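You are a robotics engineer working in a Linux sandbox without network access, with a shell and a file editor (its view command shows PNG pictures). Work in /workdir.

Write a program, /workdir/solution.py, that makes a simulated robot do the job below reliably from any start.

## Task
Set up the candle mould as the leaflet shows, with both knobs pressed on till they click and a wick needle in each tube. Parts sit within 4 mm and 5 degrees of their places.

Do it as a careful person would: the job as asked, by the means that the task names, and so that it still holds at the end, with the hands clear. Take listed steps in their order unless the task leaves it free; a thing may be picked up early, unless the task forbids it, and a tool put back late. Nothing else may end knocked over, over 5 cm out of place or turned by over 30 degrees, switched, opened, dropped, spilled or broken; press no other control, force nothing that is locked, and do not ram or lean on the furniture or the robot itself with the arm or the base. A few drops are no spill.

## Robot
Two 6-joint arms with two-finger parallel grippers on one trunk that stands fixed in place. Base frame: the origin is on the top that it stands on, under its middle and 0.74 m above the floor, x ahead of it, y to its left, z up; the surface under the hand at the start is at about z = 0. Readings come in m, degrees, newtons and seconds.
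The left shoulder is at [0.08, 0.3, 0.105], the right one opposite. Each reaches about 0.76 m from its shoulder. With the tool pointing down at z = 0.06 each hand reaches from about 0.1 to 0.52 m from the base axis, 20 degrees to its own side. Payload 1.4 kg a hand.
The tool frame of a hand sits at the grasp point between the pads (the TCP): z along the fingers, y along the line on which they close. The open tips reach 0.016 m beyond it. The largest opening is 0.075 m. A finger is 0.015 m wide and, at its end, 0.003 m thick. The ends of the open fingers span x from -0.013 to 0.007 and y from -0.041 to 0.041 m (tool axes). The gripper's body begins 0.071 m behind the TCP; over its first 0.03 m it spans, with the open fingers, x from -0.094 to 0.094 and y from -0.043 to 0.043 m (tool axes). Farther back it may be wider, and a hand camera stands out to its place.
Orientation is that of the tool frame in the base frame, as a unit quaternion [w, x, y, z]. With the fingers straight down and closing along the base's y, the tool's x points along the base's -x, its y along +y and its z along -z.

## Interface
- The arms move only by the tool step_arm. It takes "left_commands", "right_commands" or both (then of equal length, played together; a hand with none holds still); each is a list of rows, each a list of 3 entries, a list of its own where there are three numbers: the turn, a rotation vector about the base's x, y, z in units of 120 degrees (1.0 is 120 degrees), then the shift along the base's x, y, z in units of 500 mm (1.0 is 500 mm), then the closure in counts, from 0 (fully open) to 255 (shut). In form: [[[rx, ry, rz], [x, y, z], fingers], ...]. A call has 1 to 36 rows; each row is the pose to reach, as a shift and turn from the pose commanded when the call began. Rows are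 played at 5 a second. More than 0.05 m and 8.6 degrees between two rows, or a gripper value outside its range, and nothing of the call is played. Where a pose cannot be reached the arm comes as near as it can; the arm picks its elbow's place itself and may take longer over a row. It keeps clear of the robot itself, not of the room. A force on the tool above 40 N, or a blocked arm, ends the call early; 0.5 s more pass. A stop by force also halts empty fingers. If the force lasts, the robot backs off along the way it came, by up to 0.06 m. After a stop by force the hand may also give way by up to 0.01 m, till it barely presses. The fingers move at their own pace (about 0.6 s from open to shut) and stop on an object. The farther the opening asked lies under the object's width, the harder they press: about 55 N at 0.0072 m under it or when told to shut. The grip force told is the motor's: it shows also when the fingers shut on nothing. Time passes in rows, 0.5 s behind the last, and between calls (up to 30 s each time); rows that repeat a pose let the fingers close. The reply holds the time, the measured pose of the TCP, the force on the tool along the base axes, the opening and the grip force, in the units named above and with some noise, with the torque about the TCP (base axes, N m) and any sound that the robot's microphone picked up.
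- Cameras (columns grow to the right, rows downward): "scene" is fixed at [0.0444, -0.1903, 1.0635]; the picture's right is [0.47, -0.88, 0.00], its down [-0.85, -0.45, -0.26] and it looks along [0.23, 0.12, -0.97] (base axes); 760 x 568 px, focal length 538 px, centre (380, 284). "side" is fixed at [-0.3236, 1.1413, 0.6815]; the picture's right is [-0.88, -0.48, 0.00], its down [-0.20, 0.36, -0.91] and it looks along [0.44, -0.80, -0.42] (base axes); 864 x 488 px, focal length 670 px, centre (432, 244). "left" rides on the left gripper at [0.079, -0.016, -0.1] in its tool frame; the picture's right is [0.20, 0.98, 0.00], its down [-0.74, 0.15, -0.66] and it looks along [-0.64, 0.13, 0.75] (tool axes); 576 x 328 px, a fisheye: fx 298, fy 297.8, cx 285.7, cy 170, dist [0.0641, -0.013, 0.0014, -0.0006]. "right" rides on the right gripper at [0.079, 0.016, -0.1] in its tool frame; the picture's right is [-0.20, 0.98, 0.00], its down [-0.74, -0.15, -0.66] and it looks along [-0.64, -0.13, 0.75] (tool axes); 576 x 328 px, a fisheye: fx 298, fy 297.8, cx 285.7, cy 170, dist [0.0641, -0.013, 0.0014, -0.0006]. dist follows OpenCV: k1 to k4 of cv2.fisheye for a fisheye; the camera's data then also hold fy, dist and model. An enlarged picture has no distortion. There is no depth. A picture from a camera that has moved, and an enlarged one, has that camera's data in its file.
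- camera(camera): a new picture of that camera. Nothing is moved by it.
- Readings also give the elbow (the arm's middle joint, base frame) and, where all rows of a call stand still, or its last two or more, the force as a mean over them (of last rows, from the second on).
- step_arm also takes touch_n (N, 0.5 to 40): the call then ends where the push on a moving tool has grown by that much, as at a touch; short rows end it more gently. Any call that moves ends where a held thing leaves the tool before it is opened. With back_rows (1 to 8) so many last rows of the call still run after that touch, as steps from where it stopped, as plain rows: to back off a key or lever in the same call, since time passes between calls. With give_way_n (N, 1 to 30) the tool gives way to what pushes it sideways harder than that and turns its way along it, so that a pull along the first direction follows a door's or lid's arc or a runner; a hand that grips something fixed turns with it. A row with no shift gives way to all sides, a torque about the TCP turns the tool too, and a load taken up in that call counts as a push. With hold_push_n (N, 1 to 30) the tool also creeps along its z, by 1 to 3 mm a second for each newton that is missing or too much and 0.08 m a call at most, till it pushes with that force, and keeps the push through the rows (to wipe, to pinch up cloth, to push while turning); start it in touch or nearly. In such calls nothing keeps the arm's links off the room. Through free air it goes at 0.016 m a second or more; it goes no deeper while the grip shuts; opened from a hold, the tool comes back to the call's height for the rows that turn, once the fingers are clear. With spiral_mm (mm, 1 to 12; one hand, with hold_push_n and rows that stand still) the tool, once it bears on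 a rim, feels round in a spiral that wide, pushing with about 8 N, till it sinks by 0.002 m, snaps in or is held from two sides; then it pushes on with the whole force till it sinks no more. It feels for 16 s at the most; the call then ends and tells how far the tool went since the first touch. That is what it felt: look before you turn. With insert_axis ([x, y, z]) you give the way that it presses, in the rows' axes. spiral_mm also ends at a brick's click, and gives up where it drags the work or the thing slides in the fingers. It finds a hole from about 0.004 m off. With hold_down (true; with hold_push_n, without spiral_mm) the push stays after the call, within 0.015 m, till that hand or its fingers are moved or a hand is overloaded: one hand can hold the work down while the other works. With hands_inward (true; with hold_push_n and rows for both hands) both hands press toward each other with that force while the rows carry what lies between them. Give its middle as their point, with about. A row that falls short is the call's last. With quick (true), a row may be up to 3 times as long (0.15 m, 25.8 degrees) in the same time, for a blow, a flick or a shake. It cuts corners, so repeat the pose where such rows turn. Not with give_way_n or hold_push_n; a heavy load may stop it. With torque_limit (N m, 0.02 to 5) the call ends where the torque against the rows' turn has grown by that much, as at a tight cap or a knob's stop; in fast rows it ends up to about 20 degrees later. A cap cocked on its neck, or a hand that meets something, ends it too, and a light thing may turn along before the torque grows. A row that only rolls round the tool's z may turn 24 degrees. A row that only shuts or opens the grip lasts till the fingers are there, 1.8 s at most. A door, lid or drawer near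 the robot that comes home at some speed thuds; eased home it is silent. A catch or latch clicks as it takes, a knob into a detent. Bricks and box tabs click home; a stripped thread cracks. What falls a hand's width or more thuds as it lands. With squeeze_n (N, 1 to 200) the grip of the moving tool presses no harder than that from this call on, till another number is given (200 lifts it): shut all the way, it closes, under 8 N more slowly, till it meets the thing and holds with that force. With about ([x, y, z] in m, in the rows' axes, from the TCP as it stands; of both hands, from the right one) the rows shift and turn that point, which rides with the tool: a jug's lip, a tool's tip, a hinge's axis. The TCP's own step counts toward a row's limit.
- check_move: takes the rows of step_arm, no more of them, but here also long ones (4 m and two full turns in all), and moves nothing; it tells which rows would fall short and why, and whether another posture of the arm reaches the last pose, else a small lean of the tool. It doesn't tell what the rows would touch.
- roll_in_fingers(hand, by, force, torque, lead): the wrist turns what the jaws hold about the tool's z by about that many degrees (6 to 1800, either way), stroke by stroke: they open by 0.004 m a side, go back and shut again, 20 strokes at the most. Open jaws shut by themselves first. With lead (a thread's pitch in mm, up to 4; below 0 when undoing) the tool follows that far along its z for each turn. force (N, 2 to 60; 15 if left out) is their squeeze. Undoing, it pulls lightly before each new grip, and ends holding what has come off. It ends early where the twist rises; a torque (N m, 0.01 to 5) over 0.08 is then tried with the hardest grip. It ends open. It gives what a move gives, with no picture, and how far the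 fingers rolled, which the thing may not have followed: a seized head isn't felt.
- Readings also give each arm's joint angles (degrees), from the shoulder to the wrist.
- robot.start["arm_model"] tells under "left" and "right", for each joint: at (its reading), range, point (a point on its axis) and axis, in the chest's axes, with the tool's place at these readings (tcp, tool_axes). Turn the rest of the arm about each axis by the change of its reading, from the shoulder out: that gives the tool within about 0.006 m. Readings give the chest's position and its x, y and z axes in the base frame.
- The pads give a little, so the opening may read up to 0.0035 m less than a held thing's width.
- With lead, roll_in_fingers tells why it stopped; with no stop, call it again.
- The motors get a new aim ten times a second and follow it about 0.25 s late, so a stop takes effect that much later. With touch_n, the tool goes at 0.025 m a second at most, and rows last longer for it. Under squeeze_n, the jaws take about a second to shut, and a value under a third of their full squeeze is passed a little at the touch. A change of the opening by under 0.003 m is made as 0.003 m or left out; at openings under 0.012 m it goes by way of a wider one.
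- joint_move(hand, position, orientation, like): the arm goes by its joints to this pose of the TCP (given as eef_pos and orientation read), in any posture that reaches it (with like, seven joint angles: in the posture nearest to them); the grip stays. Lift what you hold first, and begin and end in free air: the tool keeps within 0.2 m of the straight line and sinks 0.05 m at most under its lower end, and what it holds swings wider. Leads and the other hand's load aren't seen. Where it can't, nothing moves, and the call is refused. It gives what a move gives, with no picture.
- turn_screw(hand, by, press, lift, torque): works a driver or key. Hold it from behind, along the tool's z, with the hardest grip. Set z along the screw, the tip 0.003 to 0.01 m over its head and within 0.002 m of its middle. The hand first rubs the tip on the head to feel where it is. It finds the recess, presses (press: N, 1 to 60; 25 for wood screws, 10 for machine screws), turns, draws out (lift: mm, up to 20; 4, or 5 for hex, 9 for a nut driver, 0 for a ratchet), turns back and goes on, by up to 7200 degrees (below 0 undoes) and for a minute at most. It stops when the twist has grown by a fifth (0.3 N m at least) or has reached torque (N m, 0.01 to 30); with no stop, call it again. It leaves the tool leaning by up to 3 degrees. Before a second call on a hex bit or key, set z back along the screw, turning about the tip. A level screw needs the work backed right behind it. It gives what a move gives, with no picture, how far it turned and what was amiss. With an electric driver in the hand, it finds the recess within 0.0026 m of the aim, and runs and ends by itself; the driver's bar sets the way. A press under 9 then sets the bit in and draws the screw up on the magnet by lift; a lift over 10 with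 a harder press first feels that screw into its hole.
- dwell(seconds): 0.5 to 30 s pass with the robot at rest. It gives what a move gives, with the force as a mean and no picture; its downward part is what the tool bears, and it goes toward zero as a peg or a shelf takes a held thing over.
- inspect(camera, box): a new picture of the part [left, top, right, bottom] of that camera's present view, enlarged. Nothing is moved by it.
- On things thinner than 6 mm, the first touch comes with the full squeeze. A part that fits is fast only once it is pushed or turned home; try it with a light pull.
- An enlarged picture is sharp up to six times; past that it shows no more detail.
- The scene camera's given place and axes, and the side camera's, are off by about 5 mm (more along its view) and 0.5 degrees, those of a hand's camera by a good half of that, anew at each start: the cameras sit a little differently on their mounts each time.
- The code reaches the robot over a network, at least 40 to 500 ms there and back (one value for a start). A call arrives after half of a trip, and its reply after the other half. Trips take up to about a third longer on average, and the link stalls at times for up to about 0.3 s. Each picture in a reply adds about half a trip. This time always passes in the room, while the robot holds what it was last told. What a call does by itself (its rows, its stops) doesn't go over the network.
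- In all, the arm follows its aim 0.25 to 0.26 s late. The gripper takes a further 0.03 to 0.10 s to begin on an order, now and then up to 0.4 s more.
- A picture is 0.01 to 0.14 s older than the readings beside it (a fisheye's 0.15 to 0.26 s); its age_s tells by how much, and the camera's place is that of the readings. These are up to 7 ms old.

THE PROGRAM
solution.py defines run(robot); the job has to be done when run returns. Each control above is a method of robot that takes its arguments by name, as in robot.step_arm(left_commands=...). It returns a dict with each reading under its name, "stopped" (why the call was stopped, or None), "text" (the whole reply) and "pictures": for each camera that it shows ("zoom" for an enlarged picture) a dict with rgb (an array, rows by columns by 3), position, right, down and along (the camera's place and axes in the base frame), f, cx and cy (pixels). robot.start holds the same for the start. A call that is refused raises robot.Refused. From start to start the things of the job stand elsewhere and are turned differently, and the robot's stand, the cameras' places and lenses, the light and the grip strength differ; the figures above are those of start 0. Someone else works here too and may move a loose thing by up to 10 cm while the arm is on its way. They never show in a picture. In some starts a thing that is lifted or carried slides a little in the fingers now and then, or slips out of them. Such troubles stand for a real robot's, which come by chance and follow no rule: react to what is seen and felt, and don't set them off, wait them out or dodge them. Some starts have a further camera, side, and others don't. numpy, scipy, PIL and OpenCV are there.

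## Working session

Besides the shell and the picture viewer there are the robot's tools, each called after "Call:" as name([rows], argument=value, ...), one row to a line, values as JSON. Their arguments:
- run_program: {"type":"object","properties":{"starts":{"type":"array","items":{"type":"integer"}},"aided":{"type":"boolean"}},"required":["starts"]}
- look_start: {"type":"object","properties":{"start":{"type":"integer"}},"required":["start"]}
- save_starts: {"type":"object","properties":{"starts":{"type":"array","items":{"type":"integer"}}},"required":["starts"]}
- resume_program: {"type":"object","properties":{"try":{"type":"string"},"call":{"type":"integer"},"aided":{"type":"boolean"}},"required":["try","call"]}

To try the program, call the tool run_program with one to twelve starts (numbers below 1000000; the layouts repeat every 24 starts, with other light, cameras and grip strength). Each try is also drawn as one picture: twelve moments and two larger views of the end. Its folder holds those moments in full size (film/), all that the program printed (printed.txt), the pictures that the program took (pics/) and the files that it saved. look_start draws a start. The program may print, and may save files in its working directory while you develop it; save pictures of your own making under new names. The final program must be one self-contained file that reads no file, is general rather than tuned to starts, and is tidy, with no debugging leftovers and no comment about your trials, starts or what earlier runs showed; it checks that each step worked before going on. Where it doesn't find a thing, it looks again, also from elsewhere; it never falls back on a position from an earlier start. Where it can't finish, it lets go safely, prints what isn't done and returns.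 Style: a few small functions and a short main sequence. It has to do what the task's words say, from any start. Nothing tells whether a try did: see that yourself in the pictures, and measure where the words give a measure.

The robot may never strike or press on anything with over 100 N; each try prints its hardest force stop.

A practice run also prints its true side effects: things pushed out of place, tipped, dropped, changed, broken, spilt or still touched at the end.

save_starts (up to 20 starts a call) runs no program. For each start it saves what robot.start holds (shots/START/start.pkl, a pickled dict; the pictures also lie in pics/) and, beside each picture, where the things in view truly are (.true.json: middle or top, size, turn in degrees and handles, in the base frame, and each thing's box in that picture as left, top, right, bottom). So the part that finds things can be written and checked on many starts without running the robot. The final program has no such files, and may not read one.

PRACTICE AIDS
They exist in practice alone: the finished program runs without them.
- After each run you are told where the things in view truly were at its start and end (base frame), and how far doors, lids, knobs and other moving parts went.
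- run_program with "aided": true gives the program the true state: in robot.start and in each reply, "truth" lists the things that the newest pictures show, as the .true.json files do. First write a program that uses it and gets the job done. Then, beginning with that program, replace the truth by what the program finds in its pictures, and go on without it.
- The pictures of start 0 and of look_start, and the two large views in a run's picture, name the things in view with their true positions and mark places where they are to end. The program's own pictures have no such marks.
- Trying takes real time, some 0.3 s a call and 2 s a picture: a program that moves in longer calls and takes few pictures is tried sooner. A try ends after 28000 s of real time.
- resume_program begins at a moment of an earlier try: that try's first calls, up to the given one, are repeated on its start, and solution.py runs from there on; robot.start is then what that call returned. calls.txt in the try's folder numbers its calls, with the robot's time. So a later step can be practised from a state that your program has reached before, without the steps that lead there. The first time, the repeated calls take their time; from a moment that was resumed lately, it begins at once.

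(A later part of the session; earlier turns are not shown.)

```bash
cd /workdir && sed -n 1,420p solution.py
```

```text
"""Sets up the candle mould: rack plate, two knobs, four tubes, four wick needles.

Lengths are in mm and poses are 4 x 4 matrices in the base frame. Each thing is a list of boxes and
cones; these shapes are fitted to the edges in the pictures and are the obstacles for the planner.
"""
from contextlib import suppress

import cv2
import numpy as np
from scipy.linalg import block_diag
from scipy.spatial.transform import Rotation

X, Y, Z = np.eye(3)


# ---------------------------------------------------------------- poses

def pose(place=(0, 0, 0), axes=np.eye(3)):
    place, axes = np.asarray(place, float), np.asarray(axes, float)
    result = np.zeros(np.broadcast_shapes(place.shape[:-1], axes.shape[:-2]) + (4, 4))
    result[..., :3, :3], result[..., :3, 3], result[..., 3, 3] = axes, place, 1
    return result


def shift(x=0, y=0, z=0):
    return pose(np.stack(np.broadcast_arrays(x, y, z), -1))


def turn(axis, degrees):
    angle = np.radians(degrees)
    i, j = (axis + 1) % 3, (axis + 2) % 3
    result = np.tile(np.eye(4), np.shape(angle) + (1, 1))
    result[..., i, i] = result[..., j, j] = np.cos(angle)
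    result[..., j, i], result[..., i, j] = np.sin(angle), -np.sin(angle)
    return result


def inverse(frame):
    axes = np.swapaxes(frame[..., :3, :3], -1, -2)
    return pose(-(axes @ frame[..., :3, 3:])[..., 0], axes)


def apply(frame, points):
    return np.asarray(points, float) @ np.swapaxes(frame[..., :3, :3], -1, -2) + (
        frame[..., :3, 3] if np.ndim(points) == 1 else frame[..., None, :3, 3])


def length(vectors):
    return np.linalg.norm(vectors, axis=-1)


def unit(vectors):
    return vectors / (length(vectors)[..., None] + 1e-12)


def twisted(frame, twist, pivot):
    """The frame, turned about the pivot by twist[3:] (radians) and shifted by twist[:3]."""
    spin = Rotation.from_rotvec(twist[..., 3:]).as_matrix()
    return pose(pivot + twist[..., :3] - spin @ pivot, spin) @ frame


def twist_between(start, end):
    spin = Rotation.from_matrix((end @ inverse(start))[..., :3, :3]).as_rotvec()
    return np.concatenate([(end - start)[..., :3, 3], spin], -1)


def along(direction, place):
    """A pose whose z is the direction, with its y level."""
    z = unit(np.asarray(direction, float))
    y = unit(np.cross(Z, z)) if abs(z[2]) < 0.99999 else Y
    return pose(place, np.c_[np.cross(y, z), y, z])


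# ---------------------------------------------------------------- shapes

TABLE, WOOD, PALE, GREEN, BLACK, HOLE, BORE, RED, BLUE, WHITE, CORK, STEEL, UNKNOWN = range(13)
# each colour against the table's, in log units: brightness, red over green, green over blue, and their spreads
TONES = np.array([[0, 0, 0, 0.2, 0.022, 0.025], [0.08, 0.19, 0.2, 0.27, 0.04, 0.06],
                  [0.47, 0.06, 0.15, 0.2, 0.05, 0.055], [-0.36, -0.15, -0.06, 0.2, 0.03, 0.03],
                  [-0.6, -0.06, -0.09, 0.17, 0.025, 0.03], [-1.2, -0.09, -0.08, 0.3, 0.07, 0.07],
                  [-0.56, -0.01, -0.04, 0.3, 0.07, 0.07], [-0.22, 0.62, -0.04, 0.25, 0.2, 0.05],
                  [-0.14, -0.29, -0.49, 0.22, 0.07, 0.08], [0.7, -0.07, -0.06, 0.28, 0.045, 0.055],
                  [0.2, 0.15, 0.18, 0.28, 0.07, 0.07], [0.1, -0.07, -0.07, 0.4, 0.03, 0.035],
                  [-0.5, -0.1, -0.15, 0.3, 0.05, 0.05]], np.float32)
TONE_MIX = np.array([[1 / 3, 1, 0], [1 / 3, -1, 1], [1 / 3, 0, -1]], np.float32)

# a finger in the tool's axes, as (z, least x, most x, thickness)
FINGER = [(-72, -96, 10, 29), (-58, -92, 9, 29), (-40, -50, 8, 16.5), (-16, -30, 6.7, 8.6), (16, -5.6, 5.4, 2.9)]


def loft(sections, colour, round_=False):
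    """Solids that join the given level sections: (z, middle x, middle y, half width in x, half width in y)."""
    return [np.r_[low, high, round_, colour] for low, high in zip(sections, sections[1:]) if high[0] > low[0]]


def box(x, y, z0, z1, half_x, half_y, colour):
    return loft([(z, x, y, half_x, half_y) for z in (z0, z1)], colour)


def lathe(profile, colour, x=0, y=0):
    """Cones round an upright axis, through the given (height, radius) pairs."""
    return loft([(z, x, y, radius, radius) for z, radius in profile], colour, True)


def discs(places, z, radius, colour):
    return [row for x, y in places for row in lathe([(z - 0.2, radius), (z + 0.2, radius)], colour, x, y)]


def tube_shape(radius):
    return (lathe([(0, 3), (28.5, radius), (118, radius)], STEEL)
            + discs([(0, 0)], 118, radius - 2.5, HOLE))


def needle_shape(radius, colour):
    return (lathe([(0, 1), (5, 2), (75.5, 2)], WHITE)
            + lathe([(75.5, radius - 6.7), (78.2, radius - 4.2), (85, radius - 4.2)], CORK)
            + lathe([(85, radius), (89, radius), (89, 7.4), (105, 7.4), (108, 6)], colour))


def holder_shape(x, y):
    return box(x, y, 0, 8, 58, 72, GREEN) + box(x, y, 8, 50, 58, 58, GREEN)


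def finger_shape(gap, colour, sections=FINGER):
    return [row for side in (-1, 1) for row in loft(
        [(z, (back + front) / 2, side * (gap + thick) / 2, (front - back) / 2, thick / 2)
         for z, back, front, thick in sections], colour)]


PEG_Y, THICK_Y, SLIM_Y = 108, 24, 69
POST_TOP, PEG_TOP, PLATE_TOP, TUBE_FOOT, NEST_FLOOR = 75, 100, 87, 10, 8
THICK_NESTS, SLIM_NESTS = [(43, 228), (43, 292)], [(-21, 228), (-21, 292)]
NEEDLE_NESTS = [(x, y) for x in (18, 82) for y in (-292, -228)]
SHAPES = {
    'base': box(0, 0, 0, 8, 40, 145, WOOD) + box(0, 0, 8, 20, 30, 125, WOOD)
    + discs([(0, y) for y in (-SLIM_Y, -THICK_Y, THICK_Y, SLIM_Y)], 20, 7, HOLE)
    + [row for y in (-PEG_Y, PEG_Y) for row in box(0, y, 20, POST_TOP, 21.5, 10.5, WOOD)
       + lathe([(POST_TOP, 4), (PEG_TOP - 3, 4), (PEG_TOP, 2.7)], PALE, 0, y)],
    'tube holder': holder_shape(11, 260) + discs(THICK_NESTS, 50, 17, HOLE) + discs(SLIM_NESTS, 50, 13.5, HOLE),
    'needle holder': holder_shape(50, -260) + discs(NEEDLE_NESTS, 50, 3.3, HOLE),
    'plate rest': box(-102, -47, 0, 11.5, 32, 6, GREEN) + box(-102, 47, 0, 11.5, 32, 6, GREEN)
    + box(-102, 0, 0, 3, 8, 41, GREEN),
    'leaflet': loft([(0, -95, 0, 1.5, 210), (120, -27.5, 0, 1.5, 210), (265, 54, 0, 1.5, 210)], WHITE)
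    + loft([(0, 2, 0, 94, 208), (240, 45, 0, 1, 208)], UNKNOWN),
    'plate': box(0, 0, 0, 12, 24, 125, PALE) + discs([(0, -PEG_Y), (0, PEG_Y)], 12, 4.4, BORE)
    + discs([(0, -THICK_Y), (0, THICK_Y)], 12, 16.1, BORE) + discs([(0, -SLIM_Y), (0, SLIM_Y)], 12, 12.6, BORE),
    'knob': lathe([(0, 8.7), (15.5, 8.7), (15.5, 12.9), (25.5, 12.9), (30, 8.5)], BLACK)
    + discs([(0, 0)], 0, 4, HOLE),
    'thick tube': tube_shape(15.5),
    'slim tube': tube_shape(12),
    'red needle': needle_shape(16.5, RED),
    'blue needle': needle_shape(13, BLUE),
}
FIXTURES = ['base', 'tube holder', 'needle holder', 'plate rest']
SHAPES['fixtures'] = [row for name in FIXTURES for row in SHAPES[name]]
CORNERS = np.array([[-1, -1], [1, -1], [1, 1], [-1, 1]])


class Thing:
    """A shape at a pose."""

    def __init__(self, name, frame, shape=None):
        self.name, self.frame = name, frame
        self.shape = np.array(SHAPES[name] if shape is None else shape, float)
        self.low, self.high = self.shape[:, :5], self.shape[:, 5:10]
        self.round, self.colour = self.shape[:, 10] > 0, self.shape[:, 11].astype(int)
        self.slope = (self.high - self.low) / (self.high - self.low)[:, :1]
        ends = np.vstack([self.low, self.high])
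        self.least = np.r_[(ends[:, 1:3] - ends[:, 3:]).min(0), ends[:, 0].min()]
        self.most = np.r_[(ends[:, 1:3] + ends[:, 3:]).max(0), ends[:, 0].max()]
        self.spacing = np.clip(length(self.most - self.least) / 80, 1.2, 4)

    def at(self, frame):
        return Thing(self.name, frame, self.shape)

    @property
    def middle(self):
        return apply(self.frame, (self.least + self.most) / 2)

    @property
    def axis(self):
        return self.frame[:3, 2]

    def distance(self, points, beyond=1e3):
        """Signed distance of the points from the surface; only a lower bound where it is over beyond."""
        local = apply(inverse(self.frame), points)
        result = np.maximum(self.least - local, local - self.most).max(-1)
        near, solid = result < beyond, self.high[:, 0] - self.low[:, 0] > 0.5
        low, high, slope, round_ = self.low[solid], self.high[solid], self.slope[solid], self.round[solid]
        x, y, z = local[near].T[..., None]
        rise = np.clip(z, low[:, 0], high[:, 0]) - low[:, 0]
        mid_x, mid_y, half_x, half_y = (low[:, k] + slope[:, k] * rise for k in range(1, 5))
        dx, dy = abs(x - mid_x), abs(y - mid_y)
        gaps = ((np.where(round_, np.hypot(dx, dy), dx) - half_x) / np.hypot(1, abs(slope[:, 1]) + abs(slope[:, 3])),
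                np.where(round_, -1e3, dy - half_y), np.maximum(low[:, 0] - z, z - high[:, 0]))
        outside = np.sqrt(sum(np.maximum(gap, 0) ** 2 for gap in gaps))
        result[near] = (outside + np.minimum(np.maximum(np.maximum(*gaps[:2]), gaps[2]), 0)).min(-1)
        return result

    def hit(self, eye, rays):
        """For each ray: the distance to the thing, the colour there and the upward part of the normal.

        Seen at a glancing angle, a hole shows its wall and is not dark.
        """
        start, way = apply(inverse(self.frame), eye), rays @ self.frame[:3, :3] + 1e-9
        level = self.low + self.slope * (start[2] - self.low[:, :1])
        offset, ones = start[:2] - level[:, 1:3], np.ones((len(level), 1))
        normals = np.array([sign * ones * Z for sign in (-1, 1)] + [
            sign * np.eye(3)[k] - (sign * self.slope[:, 1 + k] + self.slope[:, 3 + k])[:, None] * Z
            for k in (0, 1) for sign in (-1, 1)])
        room = np.array([start[2] - self.low[:, 0], self.high[:, 0] - start[2]]
                        + [level[:, 3 + k] - sign * offset[:, k] for k in (0, 1) for sign in (-1, 1)])
        rate = way @ normals.transpose(0, 2, 1)
        cuts = room[:, None] / rate
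        growth, radius = way[:, 2:] * self.slope[:, 3], level[:, 3]
        qa = (way[:, :2] ** 2).sum(1)[:, None] - growth ** 2 + 1e-12
        qb = way[:, :2] @ offset.T - radius * growth
        root = qb * qb - qa * ((offset ** 2).sum(1) - radius ** 2)
        enter, leave = ((-qb + sign * np.sqrt(np.maximum(root, 0))) / qa for sign in (-1, 1))
        enter = np.where(~self.round | ((qa < 0) & (growth < 0)), -1e9, np.where(root < 0, 1e9, enter))
        leave = np.where(~self.round | ((qa < 0) & (growth > 0)), 1e9, leave)
        entries = np.r_[np.where(rate < 0, cuts, -1e9), enter[None]]
        near, face = entries.max(0), entries.argmax(0)
        near[(near > np.minimum(np.where(rate > 0, cuts, 1e9).min(0), leave)) | (near < 0)] = 1e6
        rows, first = np.arange(len(rays)), near.argmin(1)
        near, face = near[rows, first], face[rows, first]
        outward = np.c_[unit(offset[first] + way[:, :2] * near[:, None]), -self.slope[first, 3]]
        normal = unit(np.where(face[:, None] == 6, outward, normals[face % 6, first]))
        colour = self.colour[first]
        return near, np.where((colour == HOLE) & (abs(way[:, 2]) < 0.25), STEEL, colour), normal @ self.frame[2, :3]

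    def outline(self, eye, spacing):
        """Points on the thing's edges and silhouettes as seen from the eye, and their tangents."""
        eye, lines, rings = apply(inverse(self.frame), eye), [], set()
        for low, high, slope, round_ in zip(self.low, self.high, self.slope, self.round):
            sides = CORNERS
            if round_:
                rings |= {tuple(high), tuple(low if high[0] - low[0] > 0.5 else high)}
                away = eye[:2] - low[1:3]
                ratio = (low[3] + slope[3] * (eye[2] - low[0])) / (length(away) + 1e-9)
                if abs(ratio) >= 1 or high[0] - low[0] < 2:
                    continue
                angle = np.arctan2(away[1], away[0]) + np.array([-1, 1]) * np.arccos(ratio)
                sides = np.c_[np.cos(angle), np.sin(angle)]
            foot, top = (np.c_[end[1:3] + sides * end[3:], np.full(len(sides), end[0])] for end in (low, high))
            lines += zip(foot, top)
            if not round_:
                lines += [*zip(foot, np.roll(foot, 1, 0)), *zip(top, np.roll(top, 1, 0))]
        points, tangents = [], []
        for start, end in lines:
            count = max(int(length(end - start) / spacing), 1)
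            points.append(start + np.outer((np.arange(count) + 0.5) / count, end - start))
            tangents.append(np.tile(unit(end - start), (count, 1)))
        for z, x, y, radius, _ in sorted(rings):
            angle = np.linspace(0, 2 * np.pi, int(8 * radius / spacing) + 6, endpoint=False)
            points.append(np.c_[x + radius * np.cos(angle), y + radius * np.sin(angle), z + 0 * angle])
            tangents.append(np.c_[-np.sin(angle), np.cos(angle), 0 * angle])
        return apply(self.frame, np.vstack(points)), np.vstack(tangents) @ self.frame[:3, :3].T

    def balls(self):
        """Middles and radii of balls that roughly fill the shape, in its own axes."""
        balls = []
        for low, high in zip(self.low, self.high):
            if high[0] - low[0] > 0.5:
                radius = min(low[3] + high[3], low[4] + high[4], max(high[0] - low[0], 6)) / 2
                count = int(np.ceil((high[0] - low[0]) / max(1.5 * radius, 5)))
                for z, x, y, half_x, half_y in low + np.outer((np.arange(count) + 0.5) / count, high - low):
                    size = min(half_x, half_y, radius * 1.3)
                    across = [np.linspace(size - half, half - size, int(np.ceil((half - size) / max(size, 3))) + 1)
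                              for half in (half_x, half_y)]
                    spots = np.array([(dx, dy) for dx in across[0] for dy in across[1]])
                    if high[3] == high[4]:
                        spots *= np.minimum((half_x - size) / (length(spots) + 1e-9), 1)[:, None]
                    balls += [(x + dx, y + dy, z, size) for dx, dy in spots]
        return np.array(balls)


def batches(rows, size):
    return [rows[start:start + size] for start in range(0, len(rows), size)]


def cast(things, eye, rays):
    """Distance, colour, shade and index of the first thing on each ray; the table's index is -1."""
    near = np.where(rays[:, 2] < -1e-5, -eye[2] / np.minimum(rays[:, 2], -1e-5), 1e5)
    colour, upward, which = np.full(len(rays), TABLE), np.ones(len(rays)), np.full(len(rays), -1)
    for index, thing in enumerate(things):
        close = length(np.cross(rays, thing.middle - eye)) < length(thing.most - thing.least) / 2
        for rows in batches(np.flatnonzero(close), 3000):
            distance, own, normal = thing.hit(eye, rays[rows])
            first = distance < np.minimum(near[rows], 1e5)
            rows = rows[first]
            near[rows], colour[rows], upward[rows], which[rows] = distance[first], own[first], normal[first], index
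    return near, colour, 0.27 * (upward - 1), which


def unhidden(things, eye, points):
    return cast(things, eye, unit(points - eye))[0] > length(points - eye) - 3


# ---------------------------------------------------------------- fitting shapes to pictures

class View:
    """An undistorted picture and the pose of its camera."""

    def __init__(self, picture):
        self.rgb, self.f = picture['rgb'], picture['f']
        self.centre = np.array([picture['cx'], picture['cy']]) - 0.5
        self.size = np.array(self.rgb.shape[1::-1])
        axes = np.array([picture[name] for name in ('right', 'down', 'along')]).T
        self.frame = pose(1000 * np.asarray(picture['position']), Rotation.from_matrix(axes).as_matrix())
        self.tone = np.log(self.rgb.astype(np.float32) + 25)

    @property
    def eye(self):
        return self.frame[:3, 3]

    def project(self, points):
        local = apply(inverse(self.frame), points)
        return self.centre + self.f * local[..., :2] / np.maximum(local[..., 2:], 1)

    def rays(self, pixels):
        return unit(np.c_[(pixels - self.centre) / self.f, np.ones(len(pixels))]) @ self.frame[:3, :3].T

    def shows(self, pixels, border=4):
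        return ((pixels > border) & (pixels < self.size - 1 - border)).all(-1)

    def slopes(self, pixels, blur):
        """The gradients along columns and rows at these pixels, as the height of the step that they stand for."""
        margin = 3 * blur + 2
        low = np.clip(pixels.min((0, 1)) - margin, 0, self.size - 8).astype(int)
        high = np.maximum(pixels.max((0, 1)) + margin, low + 8).astype(int)
        soft = cv2.GaussianBlur(self.tone[low[1]:high[1], low[0]:high[0]], (0, 0), blur)
        return [sample(cv2.Sobel(soft, -1, *order, scale=np.hypot(blur, 1) * 2.5 / 8), pixels - low)
                for order in ((1, 0), (0, 1))]


def sample(image, pixels):
    return cv2.remap(image, pixels.astype(np.float32), None, cv2.INTER_LINEAR)


class Edges:
    """The edges of some things that a view should show, each with the change of colour across it.

    That change is unsure on shiny steel and against the leaflet or the room; there any change counts.
    """

    def __init__(self, view, things, others, spacing):
        outlines = [thing.outline(view.eye, spacing) for thing in things]
        points, tangents = (np.vstack(part) for part in zip(*outlines))
        pixels = view.project(points)
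        inside = view.shows(pixels) & ((points - view.eye) @ view.frame[:3, 2] > 25)
        points, tangents, pixels = points[inside], tangents[inside], pixels[inside]
        normals = unit(view.project(points + 0.1 * tangents) - pixels) @ [[0, 1], [-1, 0]]
        depth = length(points - view.eye)
        beside = np.maximum(1.2 * depth / view.f, 0.45)
        step = normals * (beside * view.f / depth)[:, None]
        rays = view.rays(np.vstack([pixels - step, pixels + step]))
        near, colour, shade, which = (part.reshape(2, -1) for part in cast(things + others, view.eye, rays))
        contrast = np.diff(TONES[colour, :3] @ np.linalg.inv(TONE_MIX) + shade[..., None], axis=0)[0]
        own = (which >= 0) & (which < len(things))
        beyond = length(view.eye + rays.reshape(2, -1, 3) * near[..., None] - 300 * X) > 600
        unsure = ((colour == STEEL) | (~own & ((colour == WHITE) | beyond))).any(0) & (colour != HOLE).all(0)
        clear = np.where(unsure, (colour[0] != colour[1]) | (abs(near[0] - near[1]) > 15), length(contrast) > 0.15)
        in_front = near.min(0) > depth - np.where(own.all(0), 5, 10.5 * np.sqrt(beside))
        keep = clear & in_front & own.any(0) & (colour != UNKNOWN).all(0)
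        self.view, self.points, self.normals = view, points[keep], normals[keep].astype(np.float32)
        self.contrast, self.unsure = unit(contrast[keep]).astype(np.float32), unsure[keep]
        self.weight = np.where(unsure, 1, np.clip(length(contrast) / 0.6, 0.3, 1))[keep]

    def strength(self, pixels, blur):
        """How well the picture shows each edge at these pixels (trials by edges)."""
        across = sum(slope * self.normals[:, axis, None] for axis, slope in enumerate(self.view.slopes(pixels, blur)))
        return np.where(self.unsure, length(across), (across * self.contrast).sum(-1))

    def motion(self, twists, pivot):
        """How each of the twists moves the edges in the picture."""
        moves = twists[:, None, :3] + np.cross(twists[:, None, 3:], self.points - pivot)
        return (self.view.project(self.points + moves * 0.01) - self.view.project(self.points)) / 0.01


def rough_search(edges, freedom, pivot, trials):
    """The mix of the freedom's twists that lays the edges best on the picture, by annealed sampling."""
    random = np.random.default_rng(0)
    pixels, motion = edges.view.project(edges.points), edges.motion(freedom, pivot)
    sway = np.sqrt((motion ** 2).sum(-1).mean(-1))
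    tries = random.normal(size=(trials, len(freedom))) * 1.2
    tries[0] = 0

    def scores(mixes):
        strength = edges.strength(pixels + np.tensordot(mixes, motion, 1), blur)
        return strength / (abs(strength) + 0.25) @ edges.weight / edges.weight.sum() - 0.004 * (mixes ** 2).sum(1)

    for blur in [size for size in (8, 5, 3, 2) if size < length(sway) / 2] + [1.2, 1.2]:
        best = tries[np.argsort(-np.hstack([scores(batch) for batch in batches(tries, 700)]))[:24]]
        spread = np.minimum(blur / (sway + 1e-9), 1) * random.choice([0.25, 0.6], (600, 1))
        parents = best[np.arange(600) ** 2 * 24 // 600 ** 2]
        tries = np.vstack([best, parents + random.normal(size=spread.shape) * spread])
    return best[0]


def nearest_edges(edges, pixels, reach):
    """For each edge, the offset along its normal of the best step in the picture, and that step's height."""
    offsets = np.arange(-reach - 1, reach + 1.1, 0.5)
    strength = edges.strength(pixels + offsets[:, None, None] * edges.normals, 0.9)
    before, middle, after = strength[:-2], strength[1:-1], strength[2:]
    peaks = np.where((middle > before) & (middle >= after), np.maximum(middle, 0), 0)
    nearness = np.exp(-0.5 * (offsets[1:-1, None] / reach) ** 2)
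    best = (peaks / (peaks + 0.3) * nearness).argmax(0), np.arange(len(pixels))
    bend = np.minimum(before[best] - 2 * middle[best] + after[best], -1e-6)
    return offsets[1:-1][best[0]] + np.clip(0.25 * (before[best] - after[best]) / bend, -0.3, 0.3), peaks[best]


class Fit:
    """Moves some things together, by a mix of the freedom's twists, till their edges lie on the view's.

    motion is the move found, quality the share of edges that the picture bears out, seen the length of edge
    in view, and information the inverse covariance of the mix as the picture alone gives it.
    """

    def __init__(self, view, things, others, freedom, pivot, spacing=3, trials=2000):
```

```bash
cd /workdir && sed -n 420,860p solution.py
```

```text
    def __init__(self, view, things, others, freedom, pivot, spacing=3, trials=2000):
        self.mix, self.information = np.zeros(len(freedom)), np.zeros((len(freedom),) * 2)
        self.motion, self.quality, self.seen = np.eye(4), 0, 0
        for stage, reaches in enumerate(([], [5, 3], [3, 2, 2, 1.5])):
            placed = [thing.at(self.motion @ thing.frame) for thing in things]
            self.edges = edges = Edges(view, placed, others, spacing * (1.6 if stage == 0 else 1))
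            if len(edges.points) < 8:
                return
            if stage == 0 and trials:
                self.mix = rough_search(edges, freedom, pivot, trials)
            start, pixels = self.mix, view.project(edges.points)
            motion = edges.motion(freedom, apply(self.motion, pivot))
            jacobian = (motion * edges.normals).sum(-1).T
            for reach in reaches:
                offset, height = nearest_edges(edges, pixels + np.tensordot(self.mix - start, motion, 1), reach)
                weight = edges.weight * height / (height + 0.15) / (1 + (2.5 * offset / reach) ** 2) ** 2
                self.information = jacobian.T * weight @ jacobian
                self.mix = self.mix + np.linalg.solve(self.information + np.eye(len(freedom)),
                                                      jacobian.T * weight @ offset - self.mix)
            self.motion = twisted(np.eye(4), self.mix @ freedom, pivot)
        self.found = (abs(offset) < 1.3) & (height > 0.1)
        self.quality, self.seen = np.average(self.found, weights=edges.weight), edges.weight.sum() * spacing


def freedom(place, degrees, axes=np.eye(3)):
    """Twists as large as the expected errors of a pose: shifts along the axes and turns about them."""
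    sizes = np.r_[np.broadcast_to(place, 3), np.radians(np.broadcast_to(degrees, 3))]
    return (np.kron(np.eye(2), axes.T) * sizes[:, None])[sizes > 0]


class Belief:
    """All that is known only roughly, as one Gaussian. Each unknown is scaled to a first spread of one."""

    def __init__(self):
        self.mean, self.spread = np.zeros(0), np.zeros((0, 0))

    def block(self, size):
        """Adds so many unknowns and tells where they stand."""
        self.mean, self.spread = np.r_[self.mean, np.zeros(size)], block_diag(self.spread, np.eye(size))
        return slice(len(self.mean) - size, len(self.mean))

    def forget(self, block, keep=0):
        scale = np.ones(len(self.mean))
        scale[block] = keep
        self.mean, self.spread = self.mean * scale, self.spread * np.outer(scale, scale) + np.diag(1 - scale ** 2)

    def observe(self, view, cameras, places, shape, others, needed=0.5, slack=freedom(0.15, 0.05), trials=2000):
        """Learns from the edges of a shape in a view, and tells how well they fit (0 if not as well as needed).

        cameras and places give the poses of the camera and of the shape for any values of the unknowns,
        and others gives the things round about.
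        """
        prior = self.mean
        for count in (trials, 0):
            states = self.mean + 1e-3 * np.eye(len(prior) + 1, len(prior), -1)
            eyes, frames = np.broadcast_arrays(cameras(states), places(states), states[:, :1, None])[:2]
            view.frame, thing = eyes[0], Thing('sought', frames[0], shape)
            pivot = shift(*thing.middle)
            effect = 1e3 * twist_between(pivot, (eyes[0] @ inverse(eyes) @ frames @ inverse(frames[0]) @ pivot)[1:])
            room = np.linalg.cholesky(effect.T @ self.spread @ effect + slack.T @ slack).T
            fit = Fit(view, [thing], others(), room, thing.middle, thing.spacing, count)
            if fit.quality < needed * (0.7 if count else 1):
                self.mean, view.frame = prior, cameras(prior)
                return 0
            effect, trust = effect @ np.linalg.inv(room), fit.information / 5
            gain = self.spread @ effect @ np.linalg.inv(trust + np.eye(6))
            self.mean = prior + gain @ ((trust + np.eye(6) / 5) @ fit.mix - trust @ ((prior - self.mean) @ effect))
        spread = self.spread - gain @ trust @ effect.T @ self.spread
        self.spread, view.frame = (spread + spread.T) / 2, cameras(self.mean)
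        return fit.quality


# ---------------------------------------------------------------- the arms' build

SIDES = {'left': -1, 'right': 1}
JOINT_RANGE = np.array([[-148, -88, 2, -88, 2, -118], [173, 118, 175, 88, 178, 118]])
JOINT_AXES, JOINT_ZERO = (2, 1, 1, 1, 2, 0), np.array([0, 0, 90, 0, 90, 0])
LINKS = np.array([[20, 0, 0], [0, 0, 264], [245, 0, 60], [74, 0, 0], [0, 0, 0], [166.3, 0, -44]])
CARRY, STOOP, PARK = np.array([[0, -5, 80, 72, 90, 0], [0, -10, 88, 86, 90, 0], [-88, -5, 85, 60, 90, 0]])


def shoulder(side):
    return np.array([60, -300 * side, 105])


def joint_signs(side):
    return np.array([side, 1, 1, 1, -side, side])


def links(side, joints, foot=np.eye(4)):
    """The poses of the six links, each at its joint, and last the pose of the tool."""
    angles = (joints - JOINT_ZERO) * joint_signs(side)
    frame, frames = foot @ pose(shoulder(side)), []
    for k, axis in enumerate(JOINT_AXES):
        frames.append(frame @ turn(axis, angles[..., k]))
        frame = frames[-1] @ pose(LINKS[k])
    return frames + [frame @ turn(1, 90)]


def joints_for(side, tool):
    """The joint angles that give the tool's pose, and how far they keep from a stretched or folded arm."""
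    last = tool @ turn(1, -90)
    wrist = apply(last, -LINKS[5]) - shoulder(side)
    yaw = np.degrees(np.arctan2(wrist[..., 1], wrist[..., 0]))
    axes = turn(2, -yaw) @ last
    pitch = (np.arctan2(-axes[..., 2, 0], axes[..., 0, 0]) + 2) % (2 * np.pi) - 2
    sway, roll = np.arcsin(np.clip(axes[..., 1, 0], -1, 1)), np.arctan2(-axes[..., 1, 2], axes[..., 1, 1])
    out = length(wrist[..., :2]) - LINKS[0, 0] - LINKS[3, 0] * np.cos(pitch)
    up = wrist[..., 2] + LINKS[3, 0] * np.sin(pitch)
    upper, fore = length(LINKS[1:3])
    bend = np.arccos(np.clip((out ** 2 + up ** 2 - upper ** 2 - fore ** 2) / (2 * upper * fore), -1, 1))
    lean = np.arctan2(out, up) - np.arctan2(fore * np.sin(bend), upper + fore * np.cos(bend))
    elbow = bend - np.arctan2(LINKS[2, 0], LINKS[2, 2])
    joints = np.degrees(np.stack([np.radians(yaw), lean, elbow, pitch - lean - elbow, sway, roll], -1))
    joints = joints * joint_signs(side) + JOINT_ZERO
    return joints, np.minimum(length(wrist[..., :2]) / 4, np.degrees(bend)) - 20


def joint_margin(joints):
    return (np.minimum(joints - JOINT_RANGE[0], JOINT_RANGE[1] - joints) - [0, 0, 0, 0, 12, 0]).min(-1)


def camera_place(side):
    return np.array([79, 16 * side, -100])


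def hand_shape():
    """The gripper behind the fingers, in the tool's axes."""
    return (box(-32, 0, -96, -64, 52, 50, UNKNOWN) + box(-80, 0, -122, -96, 15, 17, UNKNOWN)
            + lathe([(-166, 31), (-96, 31)], UNKNOWN, -44, 0))


def hand_balls(side, gap):
    camera = [(x, 16 * side * (x + 15) / 100, -126 + (x + 15) / 8, 7) for x in range(-5, 70, 12)]
    body = [(x, y, -84, 15) for x in (-68, -42, -16, 8) for y in (-37, -12, 12, 37)]
    wrist = [(-44, 0, z, 32) for z in (-110, -135)] + [(-80, 0, -108, 19), (88, 16 * side, -113, 21)]
    heels = [(-89, sign * (gap / 2 + y), -63, 6) for sign in (-1, 1) for y in (5, 24)]
    return np.vstack([Thing('fingers', np.eye(4), finger_shape(gap, UNKNOWN)).balls(), heels, camera, body, wrist])


LINK_BALLS = [(1, np.array([(0, 0, z, 46) for z in (130, 195, 264)])),
              (2, np.array([(x, 0, 60, 42) for x in (20, 75, 130, 185, 245)])),
              (3, np.array([(20, 0, 10, 42), (70, 0, 72, 39), (74, 0, 25, 38), (74, 0, -15, 34), (30, 0, 45, 30)]))]


def stand_things():
    """The robot's fixed parts: the camera pole and the feet of the arms."""
    pole = lathe([(0, 52), (100, 52)], UNKNOWN) + loft([(100, 0, 0, 28, 28), (640, -108, 0, 30, 30)], UNKNOWN)
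    feet = [row for y in (-300, 300) for row in box(60, y, 0, 6, 38, 102, UNKNOWN)
            + lathe([(6, 52), (135, 52)], UNKNOWN, 62, y)]
    return [Thing('pole', np.eye(4), pole), Thing('feet', np.eye(4), feet)]


# the room round the arms' feet into which the robot does not let a hand go
KEEP_OUT = Thing('feet', np.eye(4), [row for y in (-300, 300) for row in box(60, y, 0, 40, 53, 117, UNKNOWN)
                                     + lathe([(0, 62), (145, 62)], UNKNOWN, 62, y)])


def arm_things(side, frames, gap):
    """An arm as things that hide what is behind them and are in the way."""
    upright = turn(1, 90)
    return [Thing('arm', frames[1], box(0, 0, -35, 300, 42, 50, UNKNOWN)),
            Thing('arm', frames[2], box(125, 0, 0, 95, 155, 44, UNKNOWN)),
            Thing('arm', frames[3] @ upright, box(-28, 0, -35, 110, 72, 42, UNKNOWN)),
            Thing('arm', frames[6], hand_shape() + finger_shape(gap, UNKNOWN)
                  + box(45, 12 * side, -135, -95, 62, 20, UNKNOWN))]


def clearance(things, frames, balls, beyond=30, table=0):
    """For each frame, the least distance of its balls from the things and from a table of that height."""
    points = apply(frames, balls[:, :3])
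    least = (points[..., 2] - balls[:, 3]).min(-1) - table
    for thing in things:
        least = np.minimum(least, (thing.distance(points, beyond + balls[:, 3].max()) - balls[:, 3]).min(-1))
    return least


def arm_clearance(frames, things, balls, beyond=30, table=0):
    """For each posture, the least distance of the arm and the tool's balls from the things and the upper arm."""
    own = apply(inverse(frames[1]) @ frames[6], balls[:, :3])
    least = (length(own - np.clip(own[..., 2:], 0, LINKS[1, 2]) * Z) - balls[:, 3] - 40).min(-1)
    for link, spots in LINK_BALLS:
        least = np.minimum(least, clearance(things, frames[link], spots, beyond, table))
    return np.minimum(least, clearance(things + [KEEP_OUT], frames[6], balls, beyond, table))


def steps_between(side, start, end, most=30):
    """Postures from one to the other, such that the tool goes at most so many mm and 7 degrees a step."""
    tool = links(side, np.linspace(start, end, 13))[6]
    spin = Rotation.from_matrix(tool[1:, :3, :3] @ tool[:-1, :3, :3].transpose(0, 2, 1)).magnitude()
    pace = max(length(np.diff(tool[:, :3, 3], axis=0)).max() / most, np.degrees(spin.max()) / 7)
    return np.linspace(start, end, int(12 * pace) + 2)[1:]


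def route(arm, start, goal, things, balls, room=25):
    """Postures that lead from start to goal and keep clear of the things, or None."""
    random, side = np.random.default_rng(0), arm.side
    ends = arm_clearance(arm.links(np.array([start, goal])), things, balls)
    known = {}

    def free(one, other):
        key = (*one, *other)
        if key not in known:
            path = steps_between(side, one, other, 20)
            tool = links(side, np.vstack([path, start, goal]))[6][:, :3, 3]
            needed = np.minimum(room, (ends - 2 + 0.15 * length(tool[:-2, None] - tool[-2:])).min(1))
            known[key] = (arm_clearance(arm.links(path), things, balls) >= needed).all()
        return known[key]

    def raised(joints):
        share = random.uniform(0, 1, (40, 1)) * [0, 1, 1, 1, 0, 0]
        tries = joints + share * (CARRY - joints) + random.normal(size=(40, 6)) * [8, 12, 14, 12, 6, 6]
        return [joints] + list(tries[(joint_margin(tries) > 3) & (tries[:, 2] > 40)])

    options = [[start, one, other, goal] for one in raised(start) for other in raised(goal)]
    for corners in sorted(options, key=lambda way: length(np.diff(way, axis=0) * [1, 1, 1, 0.6, 0.5, 0.3]).sum()):
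        legs = [(one, other) for one, other in zip(corners, corners[1:]) if (one != other).any()]
        if all(free(*leg) for leg in legs[:1] + legs[:0:-1]):
            return np.vstack([start] + [steps_between(side, *leg) for leg in legs])
    return None


# ---------------------------------------------------------------- finding things in a picture

LYING, UPRIGHT, UPENDED = turn(1, 90), np.eye(4), turn(1, 180)
# for each kind of thing: the colour that it is sought by, and the ways in which it can rest
LOOKS = {'fixtures': (WOOD, [UPRIGHT]), 'leaflet': (WHITE, [UPRIGHT]), 'plate': (PALE, [UPRIGHT]),
         'knob': (BLACK, [UPRIGHT, LYING, UPENDED]),
         'thick tube': (STEEL, [LYING, UPRIGHT, UPENDED]), 'slim tube': (STEEL, [LYING, UPRIGHT, UPENDED]),
         'red needle': (RED, turn(1, [80, 115, 140])), 'blue needle': (BLUE, turn(1, [82, 115, 140]))}
PASSES_FOR = [(STEEL, WHITE, 1), (STEEL, BLACK, 0.5), (PALE, WOOD, 0.8), (PALE, CORK, 1), (WOOD, CORK, 1),
              (BORE, BLACK, 1), (BORE, HOLE, 1), (BORE, GREEN, 0.7), (HOLE, BLACK, 0.8)]
YAWS = {'leaflet': range(-42, 43, 6), 'plate': range(0, 180, 6)}
SKY = np.array([300, 0, 1e5])


def on_table(name, stance):
    """The thing in that stance on the bare table, with its middle over the origin."""
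    thing = Thing(name, stance)
    return thing.at(shift(*-thing.middle[:2], -thing.outline(SKY, 3)[0][:, 2].min()) @ stance)


def rested(thing, pivot, eye, supports):
    """The thing, tilted about the pivot and moved along the line of sight till it lies lowest on the supports."""
    offsets = np.arange(-160, 161, 2)
    grid = np.stack(np.meshgrid(offsets, offsets, [0], indexing='ij'), -1).reshape(-1, 3) + pivot * [1, 1, 0]
    sky = pivot * [1, 1, 0] + 2e4 * Z
    rays = unit(grid - sky)
    heights = (sky[2] + cast(supports, sky, rays)[0] * rays[:, 2]).reshape(len(offsets), -1)
    heights = cv2.erode(heights.astype(np.float32), np.ones((3, 3)))
    skin = thing.outline(sky, 5)[0] - pivot
    level = along(thing.frame[:3, 1] if thing.name == 'plate' else thing.axis, pivot)[:3, 1]
    tilts = np.arange(-30, 31, 1.5)
    turns = [pitch * level + roll * np.cross(level, Z) for pitch in tilts
             for roll in (tilts if thing.name == 'plate' else [0])]
    spins = pose((0, 0, 0), Rotation.from_rotvec(turns, degrees=True).as_matrix())
    points, sight, lift = apply(spins, skin), (pivot - eye) / (pivot - eye)[2], np.zeros(len(spins))
    for _ in range(2):
        cells = np.clip((points[..., :2] + lift[:, None, None] * sight[:2] + 161) // 2, 0, 160).astype(int)
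        lift = (heights[cells[..., 0], cells[..., 1]] - points[..., 2] - pivot[2]).max(1)
    best = np.argmin(lift + apply(spins, thing.middle - pivot)[:, 2])
    return thing.at(pose(pivot + lift[best] * sight) @ spins[best] @ pose(-pivot) @ thing.frame)


def local_table(tones, bare, blur):
    """The table's own tone at each pixel, with its sheen and part of its shadows."""
    overall = np.median(tones[bare if bare.sum() > 200 else bare | True], 0)
    table, bare = overall + 0 * tones, bare & (tones[..., 0] < overall[0] + 0.4)
    for _ in range(3):
        weight = (bare * np.exp(-0.5 * (((tones - table) / (2 * TONES[TABLE, 3:])) ** 2).sum(-1)))[..., None]
        sums = cv2.GaussianBlur(np.concatenate([(tones - overall) * weight, weight], -1), (0, 0), blur)
        table = overall + sums[..., :3] / (sums[..., 3:] + 0.03)
    return (table - (table - overall) * [0.5, 0, 0]).astype(np.float32)


class Search:
    """Looks for things in a view, in which the known things are already accounted for."""

    def __init__(self, view, known, misses=()):
        self.view, self.known, self.misses = view, list(known), misses
        self.pixels = np.stack(np.meshgrid(*(np.arange(0.5, size - 1, 2) for size in view.size)), -1)
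        self.coarse = self.pixels[::2, ::2] + 1
        rays = view.rays(self.coarse.reshape(-1, 2))
        near, colour, _, _ = cast(self.known, view.eye, rays)
        bare = ((colour == TABLE) & self.on_bench(view.eye + rays * near[:, None])).reshape(self.coarse.shape[:2])
        tones = sample(cv2.GaussianBlur(view.tone, (0, 0), 0.9), self.pixels) @ TONE_MIX
        table = local_table(tones[::2, ::2], bare, 8 * view.f / np.median(near))
        tones -= cv2.resize(table, tones.shape[1::-1])
        self.likeness = np.stack([(1 + (((tones - tone[:3]) / tone[3:]) ** 2).sum(-1) / 8) ** -5.5 / tone[3:].prod()
                                  for tone in TONES[:UNKNOWN]], -1)
        self.likeness /= self.likeness.max(-1, keepdims=True)
        for colour, other, share in PASSES_FOR:
            self.likeness[..., colour] = np.maximum(self.likeness[..., colour], share * self.likeness[..., other])
        self.unexplained = self.likeness.copy()
        self.account(self.known)

    def on_bench(self, points):
        """Which points lie in front of the robot and, once the base is known, round about it."""
        middle = next((thing.middle for thing in self.known if thing.name == 'base'), None)
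        return (points[:, 0] > -20) & (length(points) < 850 if middle is None else length(points - middle) < 590)

    def account(self, things):
        """Takes away the colours that these things explain or hide. Nothing on the robot is red."""
        _, colour, _, which = cast(things, self.view.eye, self.view.rays(self.coarse.reshape(-1, 2)))
        colour[np.isin(which, [k for k, thing in enumerate(things) if thing.name == 'leaflet'])] = -1
        for kind in set(colour) - {TABLE}:
            mask = cv2.dilate((colour == kind).astype(np.float32).reshape(self.coarse.shape[:2]), np.ones((3, 3)))
            mask = cv2.resize(mask, self.likeness.shape[1::-1])
            on = mask > 0
            share = 1 if kind < 0 else np.arange(UNKNOWN) != RED if kind == UNKNOWN else self.likeness[on, kind, None]
            self.unexplained[on] *= 1 - mask[on, None] * share

    def ignore_print(self):
        """Lets small patches within a white area pass for white."""
        white = self.unexplained[..., WHITE]
        white[:] = cv2.morphologyEx(white, cv2.MORPH_CLOSE, np.ones((35, 35)))

    def add(self, thing):
        self.known.append(thing)
        self.account([thing])

    def pattern(self, thing):
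        """Points on the thing and just beside it, with their colours and their weights for or against it."""
        corners = self.view.project(thing.outline(self.view.eye, 20)[0])
        low, high = corners.min(0), corners.max(0)
        step = np.sqrt((high - low).prod()) / 18
        pixels = np.stack(np.meshgrid(*(np.arange(a - 2 * step, b + 2 * step, step) for a, b in zip(low, high))), -1)
        rays = self.view.rays(pixels.reshape(-1, 2))
        near, colour, _ = thing.hit(self.view.eye, rays)
        spread = cv2.erode(near.reshape(pixels.shape[:2]), np.ones((5, 5))).ravel()
        on, beside = (near < 1e5) & (colour != UNKNOWN), (near > 1e5) & (spread < 1e5)
        points = self.view.eye + rays * np.where(on, near, spread)[:, None]
        weights = on / max(on.sum(), 1) - 0.7 * beside / max(beside.sum(), 1)
        return points[on | beside], np.where(on, colour, LOOKS[thing.name][0])[on | beside], weights[on | beside]

    def match(self, points, colours, likeness):
        """How well the picture at the points (..., points, 3) passes for these colours; so-so out of view."""
        pixels = self.view.project(points)
        column, row = np.moveaxis(np.clip(pixels // 2, 0, self.view.size // 2 - 1).astype(int), -1, 0)
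        return np.where(self.view.shows(pixels, 0), likeness[row, column, colours], 0.6)

    def seeds(self, model):
        """The middle of the model's coloured spot, and places on the table where the picture shows such a spot.

        Of a tall thing, whose top may be out of view, only the lower part counts.
        """
        view, colour = self.view, LOOKS[model.name][0]
        spot = Thing(model.name, model.frame, model.shape[(model.colour == colour) & (model.low[:, 0] < 110)])
        girth = np.median(spot.most - spot.least)
        width = girth * view.f / view.eye[2] / 2
        soft, wide = (cv2.blur(self.unexplained[..., colour], (int(size) | 1,) * 2)
                      for size in (width / 2, 4 * width))
        _, blobs, boxes, _ = cv2.connectedComponentsWithStats((soft > 0.2).astype(np.uint8))
        small = length(boxes[:, 2:4]) < width * max(2.5 * length(spot.most - spot.least) / girth, 10)
        rays = view.rays(self.pixels[(soft - wide > 0.22) & small[blobs]])
        places = view.eye + rays * ((spot.middle[2] - view.eye[2]) / np.minimum(rays[:, 2], -1e-3))[:, None]
        return spot.middle, np.random.default_rng(0).permutation(places[self.on_bench(places)])[:900, :2]

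    def guesses(self, name, stance, count):
        """The likeliest poses of such a thing in that stance on the table, each with its coloured spot."""
        random, model = np.random.default_rng(0), on_table(name, stance)
        spot, seeds = self.seeds(model)
        if not len(seeds):
            return []
        model, options = model.at(shift(*-spot[:2]) @ model.frame), []

        def scores(frames, like):
            points, colours, weights = self.pattern(model.at(like @ model.frame))
            return self.match(apply(frames @ inverse(like), points), colours, self.unexplained) @ weights

        for yaw in [0] if model.round.all() and abs(stance[2, 2]) == 1 else YAWS.get(name, range(0, 360, 12)):
            marks = scores(shift(*seeds.T) @ turn(2, yaw), shift(*np.median(seeds, 0)) @ turn(2, yaw))
            options += [(marks[k], *seeds[k], yaw) for k in np.argsort(-marks)[:200]]
        options, found = np.array(sorted(options, reverse=True))[:, 1:], []
        size = max(length((model.most - model.least)[:2]), 60)
        while len(options) and len(found) < count:
            place = options[0]
            options = options[(length(options[:, :2] - place[:2]) > min(size / 3, 30))
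                              | (abs((options[:, 2] - place[2] + 180) % 360 - 180) > 40)]
            for spread in (1, 0.6, 0.3):
                tries = place + random.normal(size=(200, 3)) * [size / 20, size / 20, 5] * spread
                marks = scores(shift(*tries.T[:2]) @ turn(2, tries[:, 2]), shift(*place[:2]) @ turn(2, place[2]))
                place = tries[np.argsort(-marks)[:6]].mean(0)
            if marks.max() < 0.15:
                break
            found.append((model.at(shift(*place[:2]) @ turn(2, place[2]) @ model.frame), np.r_[place[:2], spot[2]]))
        return found

    def others(self, thing):
        return [other for other in self.known if other is not thing]

    def in_sight(self, thing, others):
        """The points of the thing's pattern that nothing hides, their colours, and their share of the whole."""
        points, colours, weights = self.pattern(thing)
        shown = (weights > 0) & self.view.shows(self.view.project(points)) & unhidden(others, self.view.eye, points)
        return points[shown], colours[shown], weights[shown].sum()

    def check(self, thing, room, trials=600):
        """The thing fitted within the freedom room, and how surely it is there; less so where one was missed."""
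        others = self.others(thing)
        fit = Fit(self.view, [thing], others, room, thing.middle, 1.4 * thing.spacing, trials)
        thing = thing.at(fit.motion @ thing.frame)
        points, colours, share = self.in_sight(thing, others)
        if len(points) < 5:
            return thing, 0
        colouring = self.match(points, colours, self.likeness).mean()
        missed = sum(miss.name == thing.name and length(miss.middle - thing.middle) < 15 for miss in self.misses)
        return thing, fit.quality * min(1, 0.2 + 1.3 * colouring) * min(1, 0.4 + 1.5 * share) - 0.1 * missed

    def lacks(self, thing):
        """Whether one of the known things should be in plain sight and is not."""
        return self.in_sight(thing, self.others(thing))[2] > 0.5 and self.check(thing, freedom(2, 2))[1] < 0.25

    def find(self, name, sway=0):
        """The best fit of one more such thing on the table, and how sure it is; the view may be sway degrees off."""
        results, supports = [(None, 0)], [thing for thing in self.known if thing.name in SHAPES]
        for rank, stance in enumerate(LOOKS[name][1]):
            for thing, spot in self.guesses(name, stance, 3 if rank else 10):
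                if name in ('fixtures', 'leaflet'):
                    thing = self.check(thing, freedom([12, 12, 4 * sway], [sway, sway, 3]), 3000)[0]
                    results.append(self.check(thing, freedom([3, 3, 5 if name == 'fixtures' else 0], [0, 0, 0.7])))
                    continue
                lean = 6 if rank and 'needle' in name else 0
                for room in (freedom([3, 3, lean], [lean, lean, 6]), freedom([1.5, 1.5, 0.3], [1, 1, 2])):
                    spot = apply(inverse(thing.frame), spot)
                    if abs(stance[2, 2]) < 0.2 or name == 'plate':
                        thing = rested(thing, apply(thing.frame, spot), self.view.eye, supports)
                    thing, sure = self.check(thing, room)
                    spot = apply(thing.frame, spot)
                solids = [other for other in self.known if other.name != 'arm']
                sunk = -clearance(solids, thing.frame, thing.balls(), table=-1e3)
                results.append((thing, sure - 0.05 * rank - np.clip(0.05 * (sunk - 5), 0, 0.5)))
        return max(results, key=lambda result: result[1])


# ---------------------------------------------------------------- moving an arm

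# how far an arm may differ from its readings: for each joint its zero, its sag under the hand, its backlash and
# its play from move to move (degrees); then the poses of the arm's foot and of the hand's camera (mm, radians)
ARM_ERRORS = np.array([[0.3, 0.5, 0.5, 2.5, 1.2, 3], [0, 0.1, 0.1, 0.3, 0.3, 0.3], [0.12, 0.05, 0.05, 0.12, 0.12, 0.12],
                       [0.08, 0.05, 0.05, 0.07, 0.07, 0.07], [14, 10, 3, 0.006, 0.022, 0.012],
```

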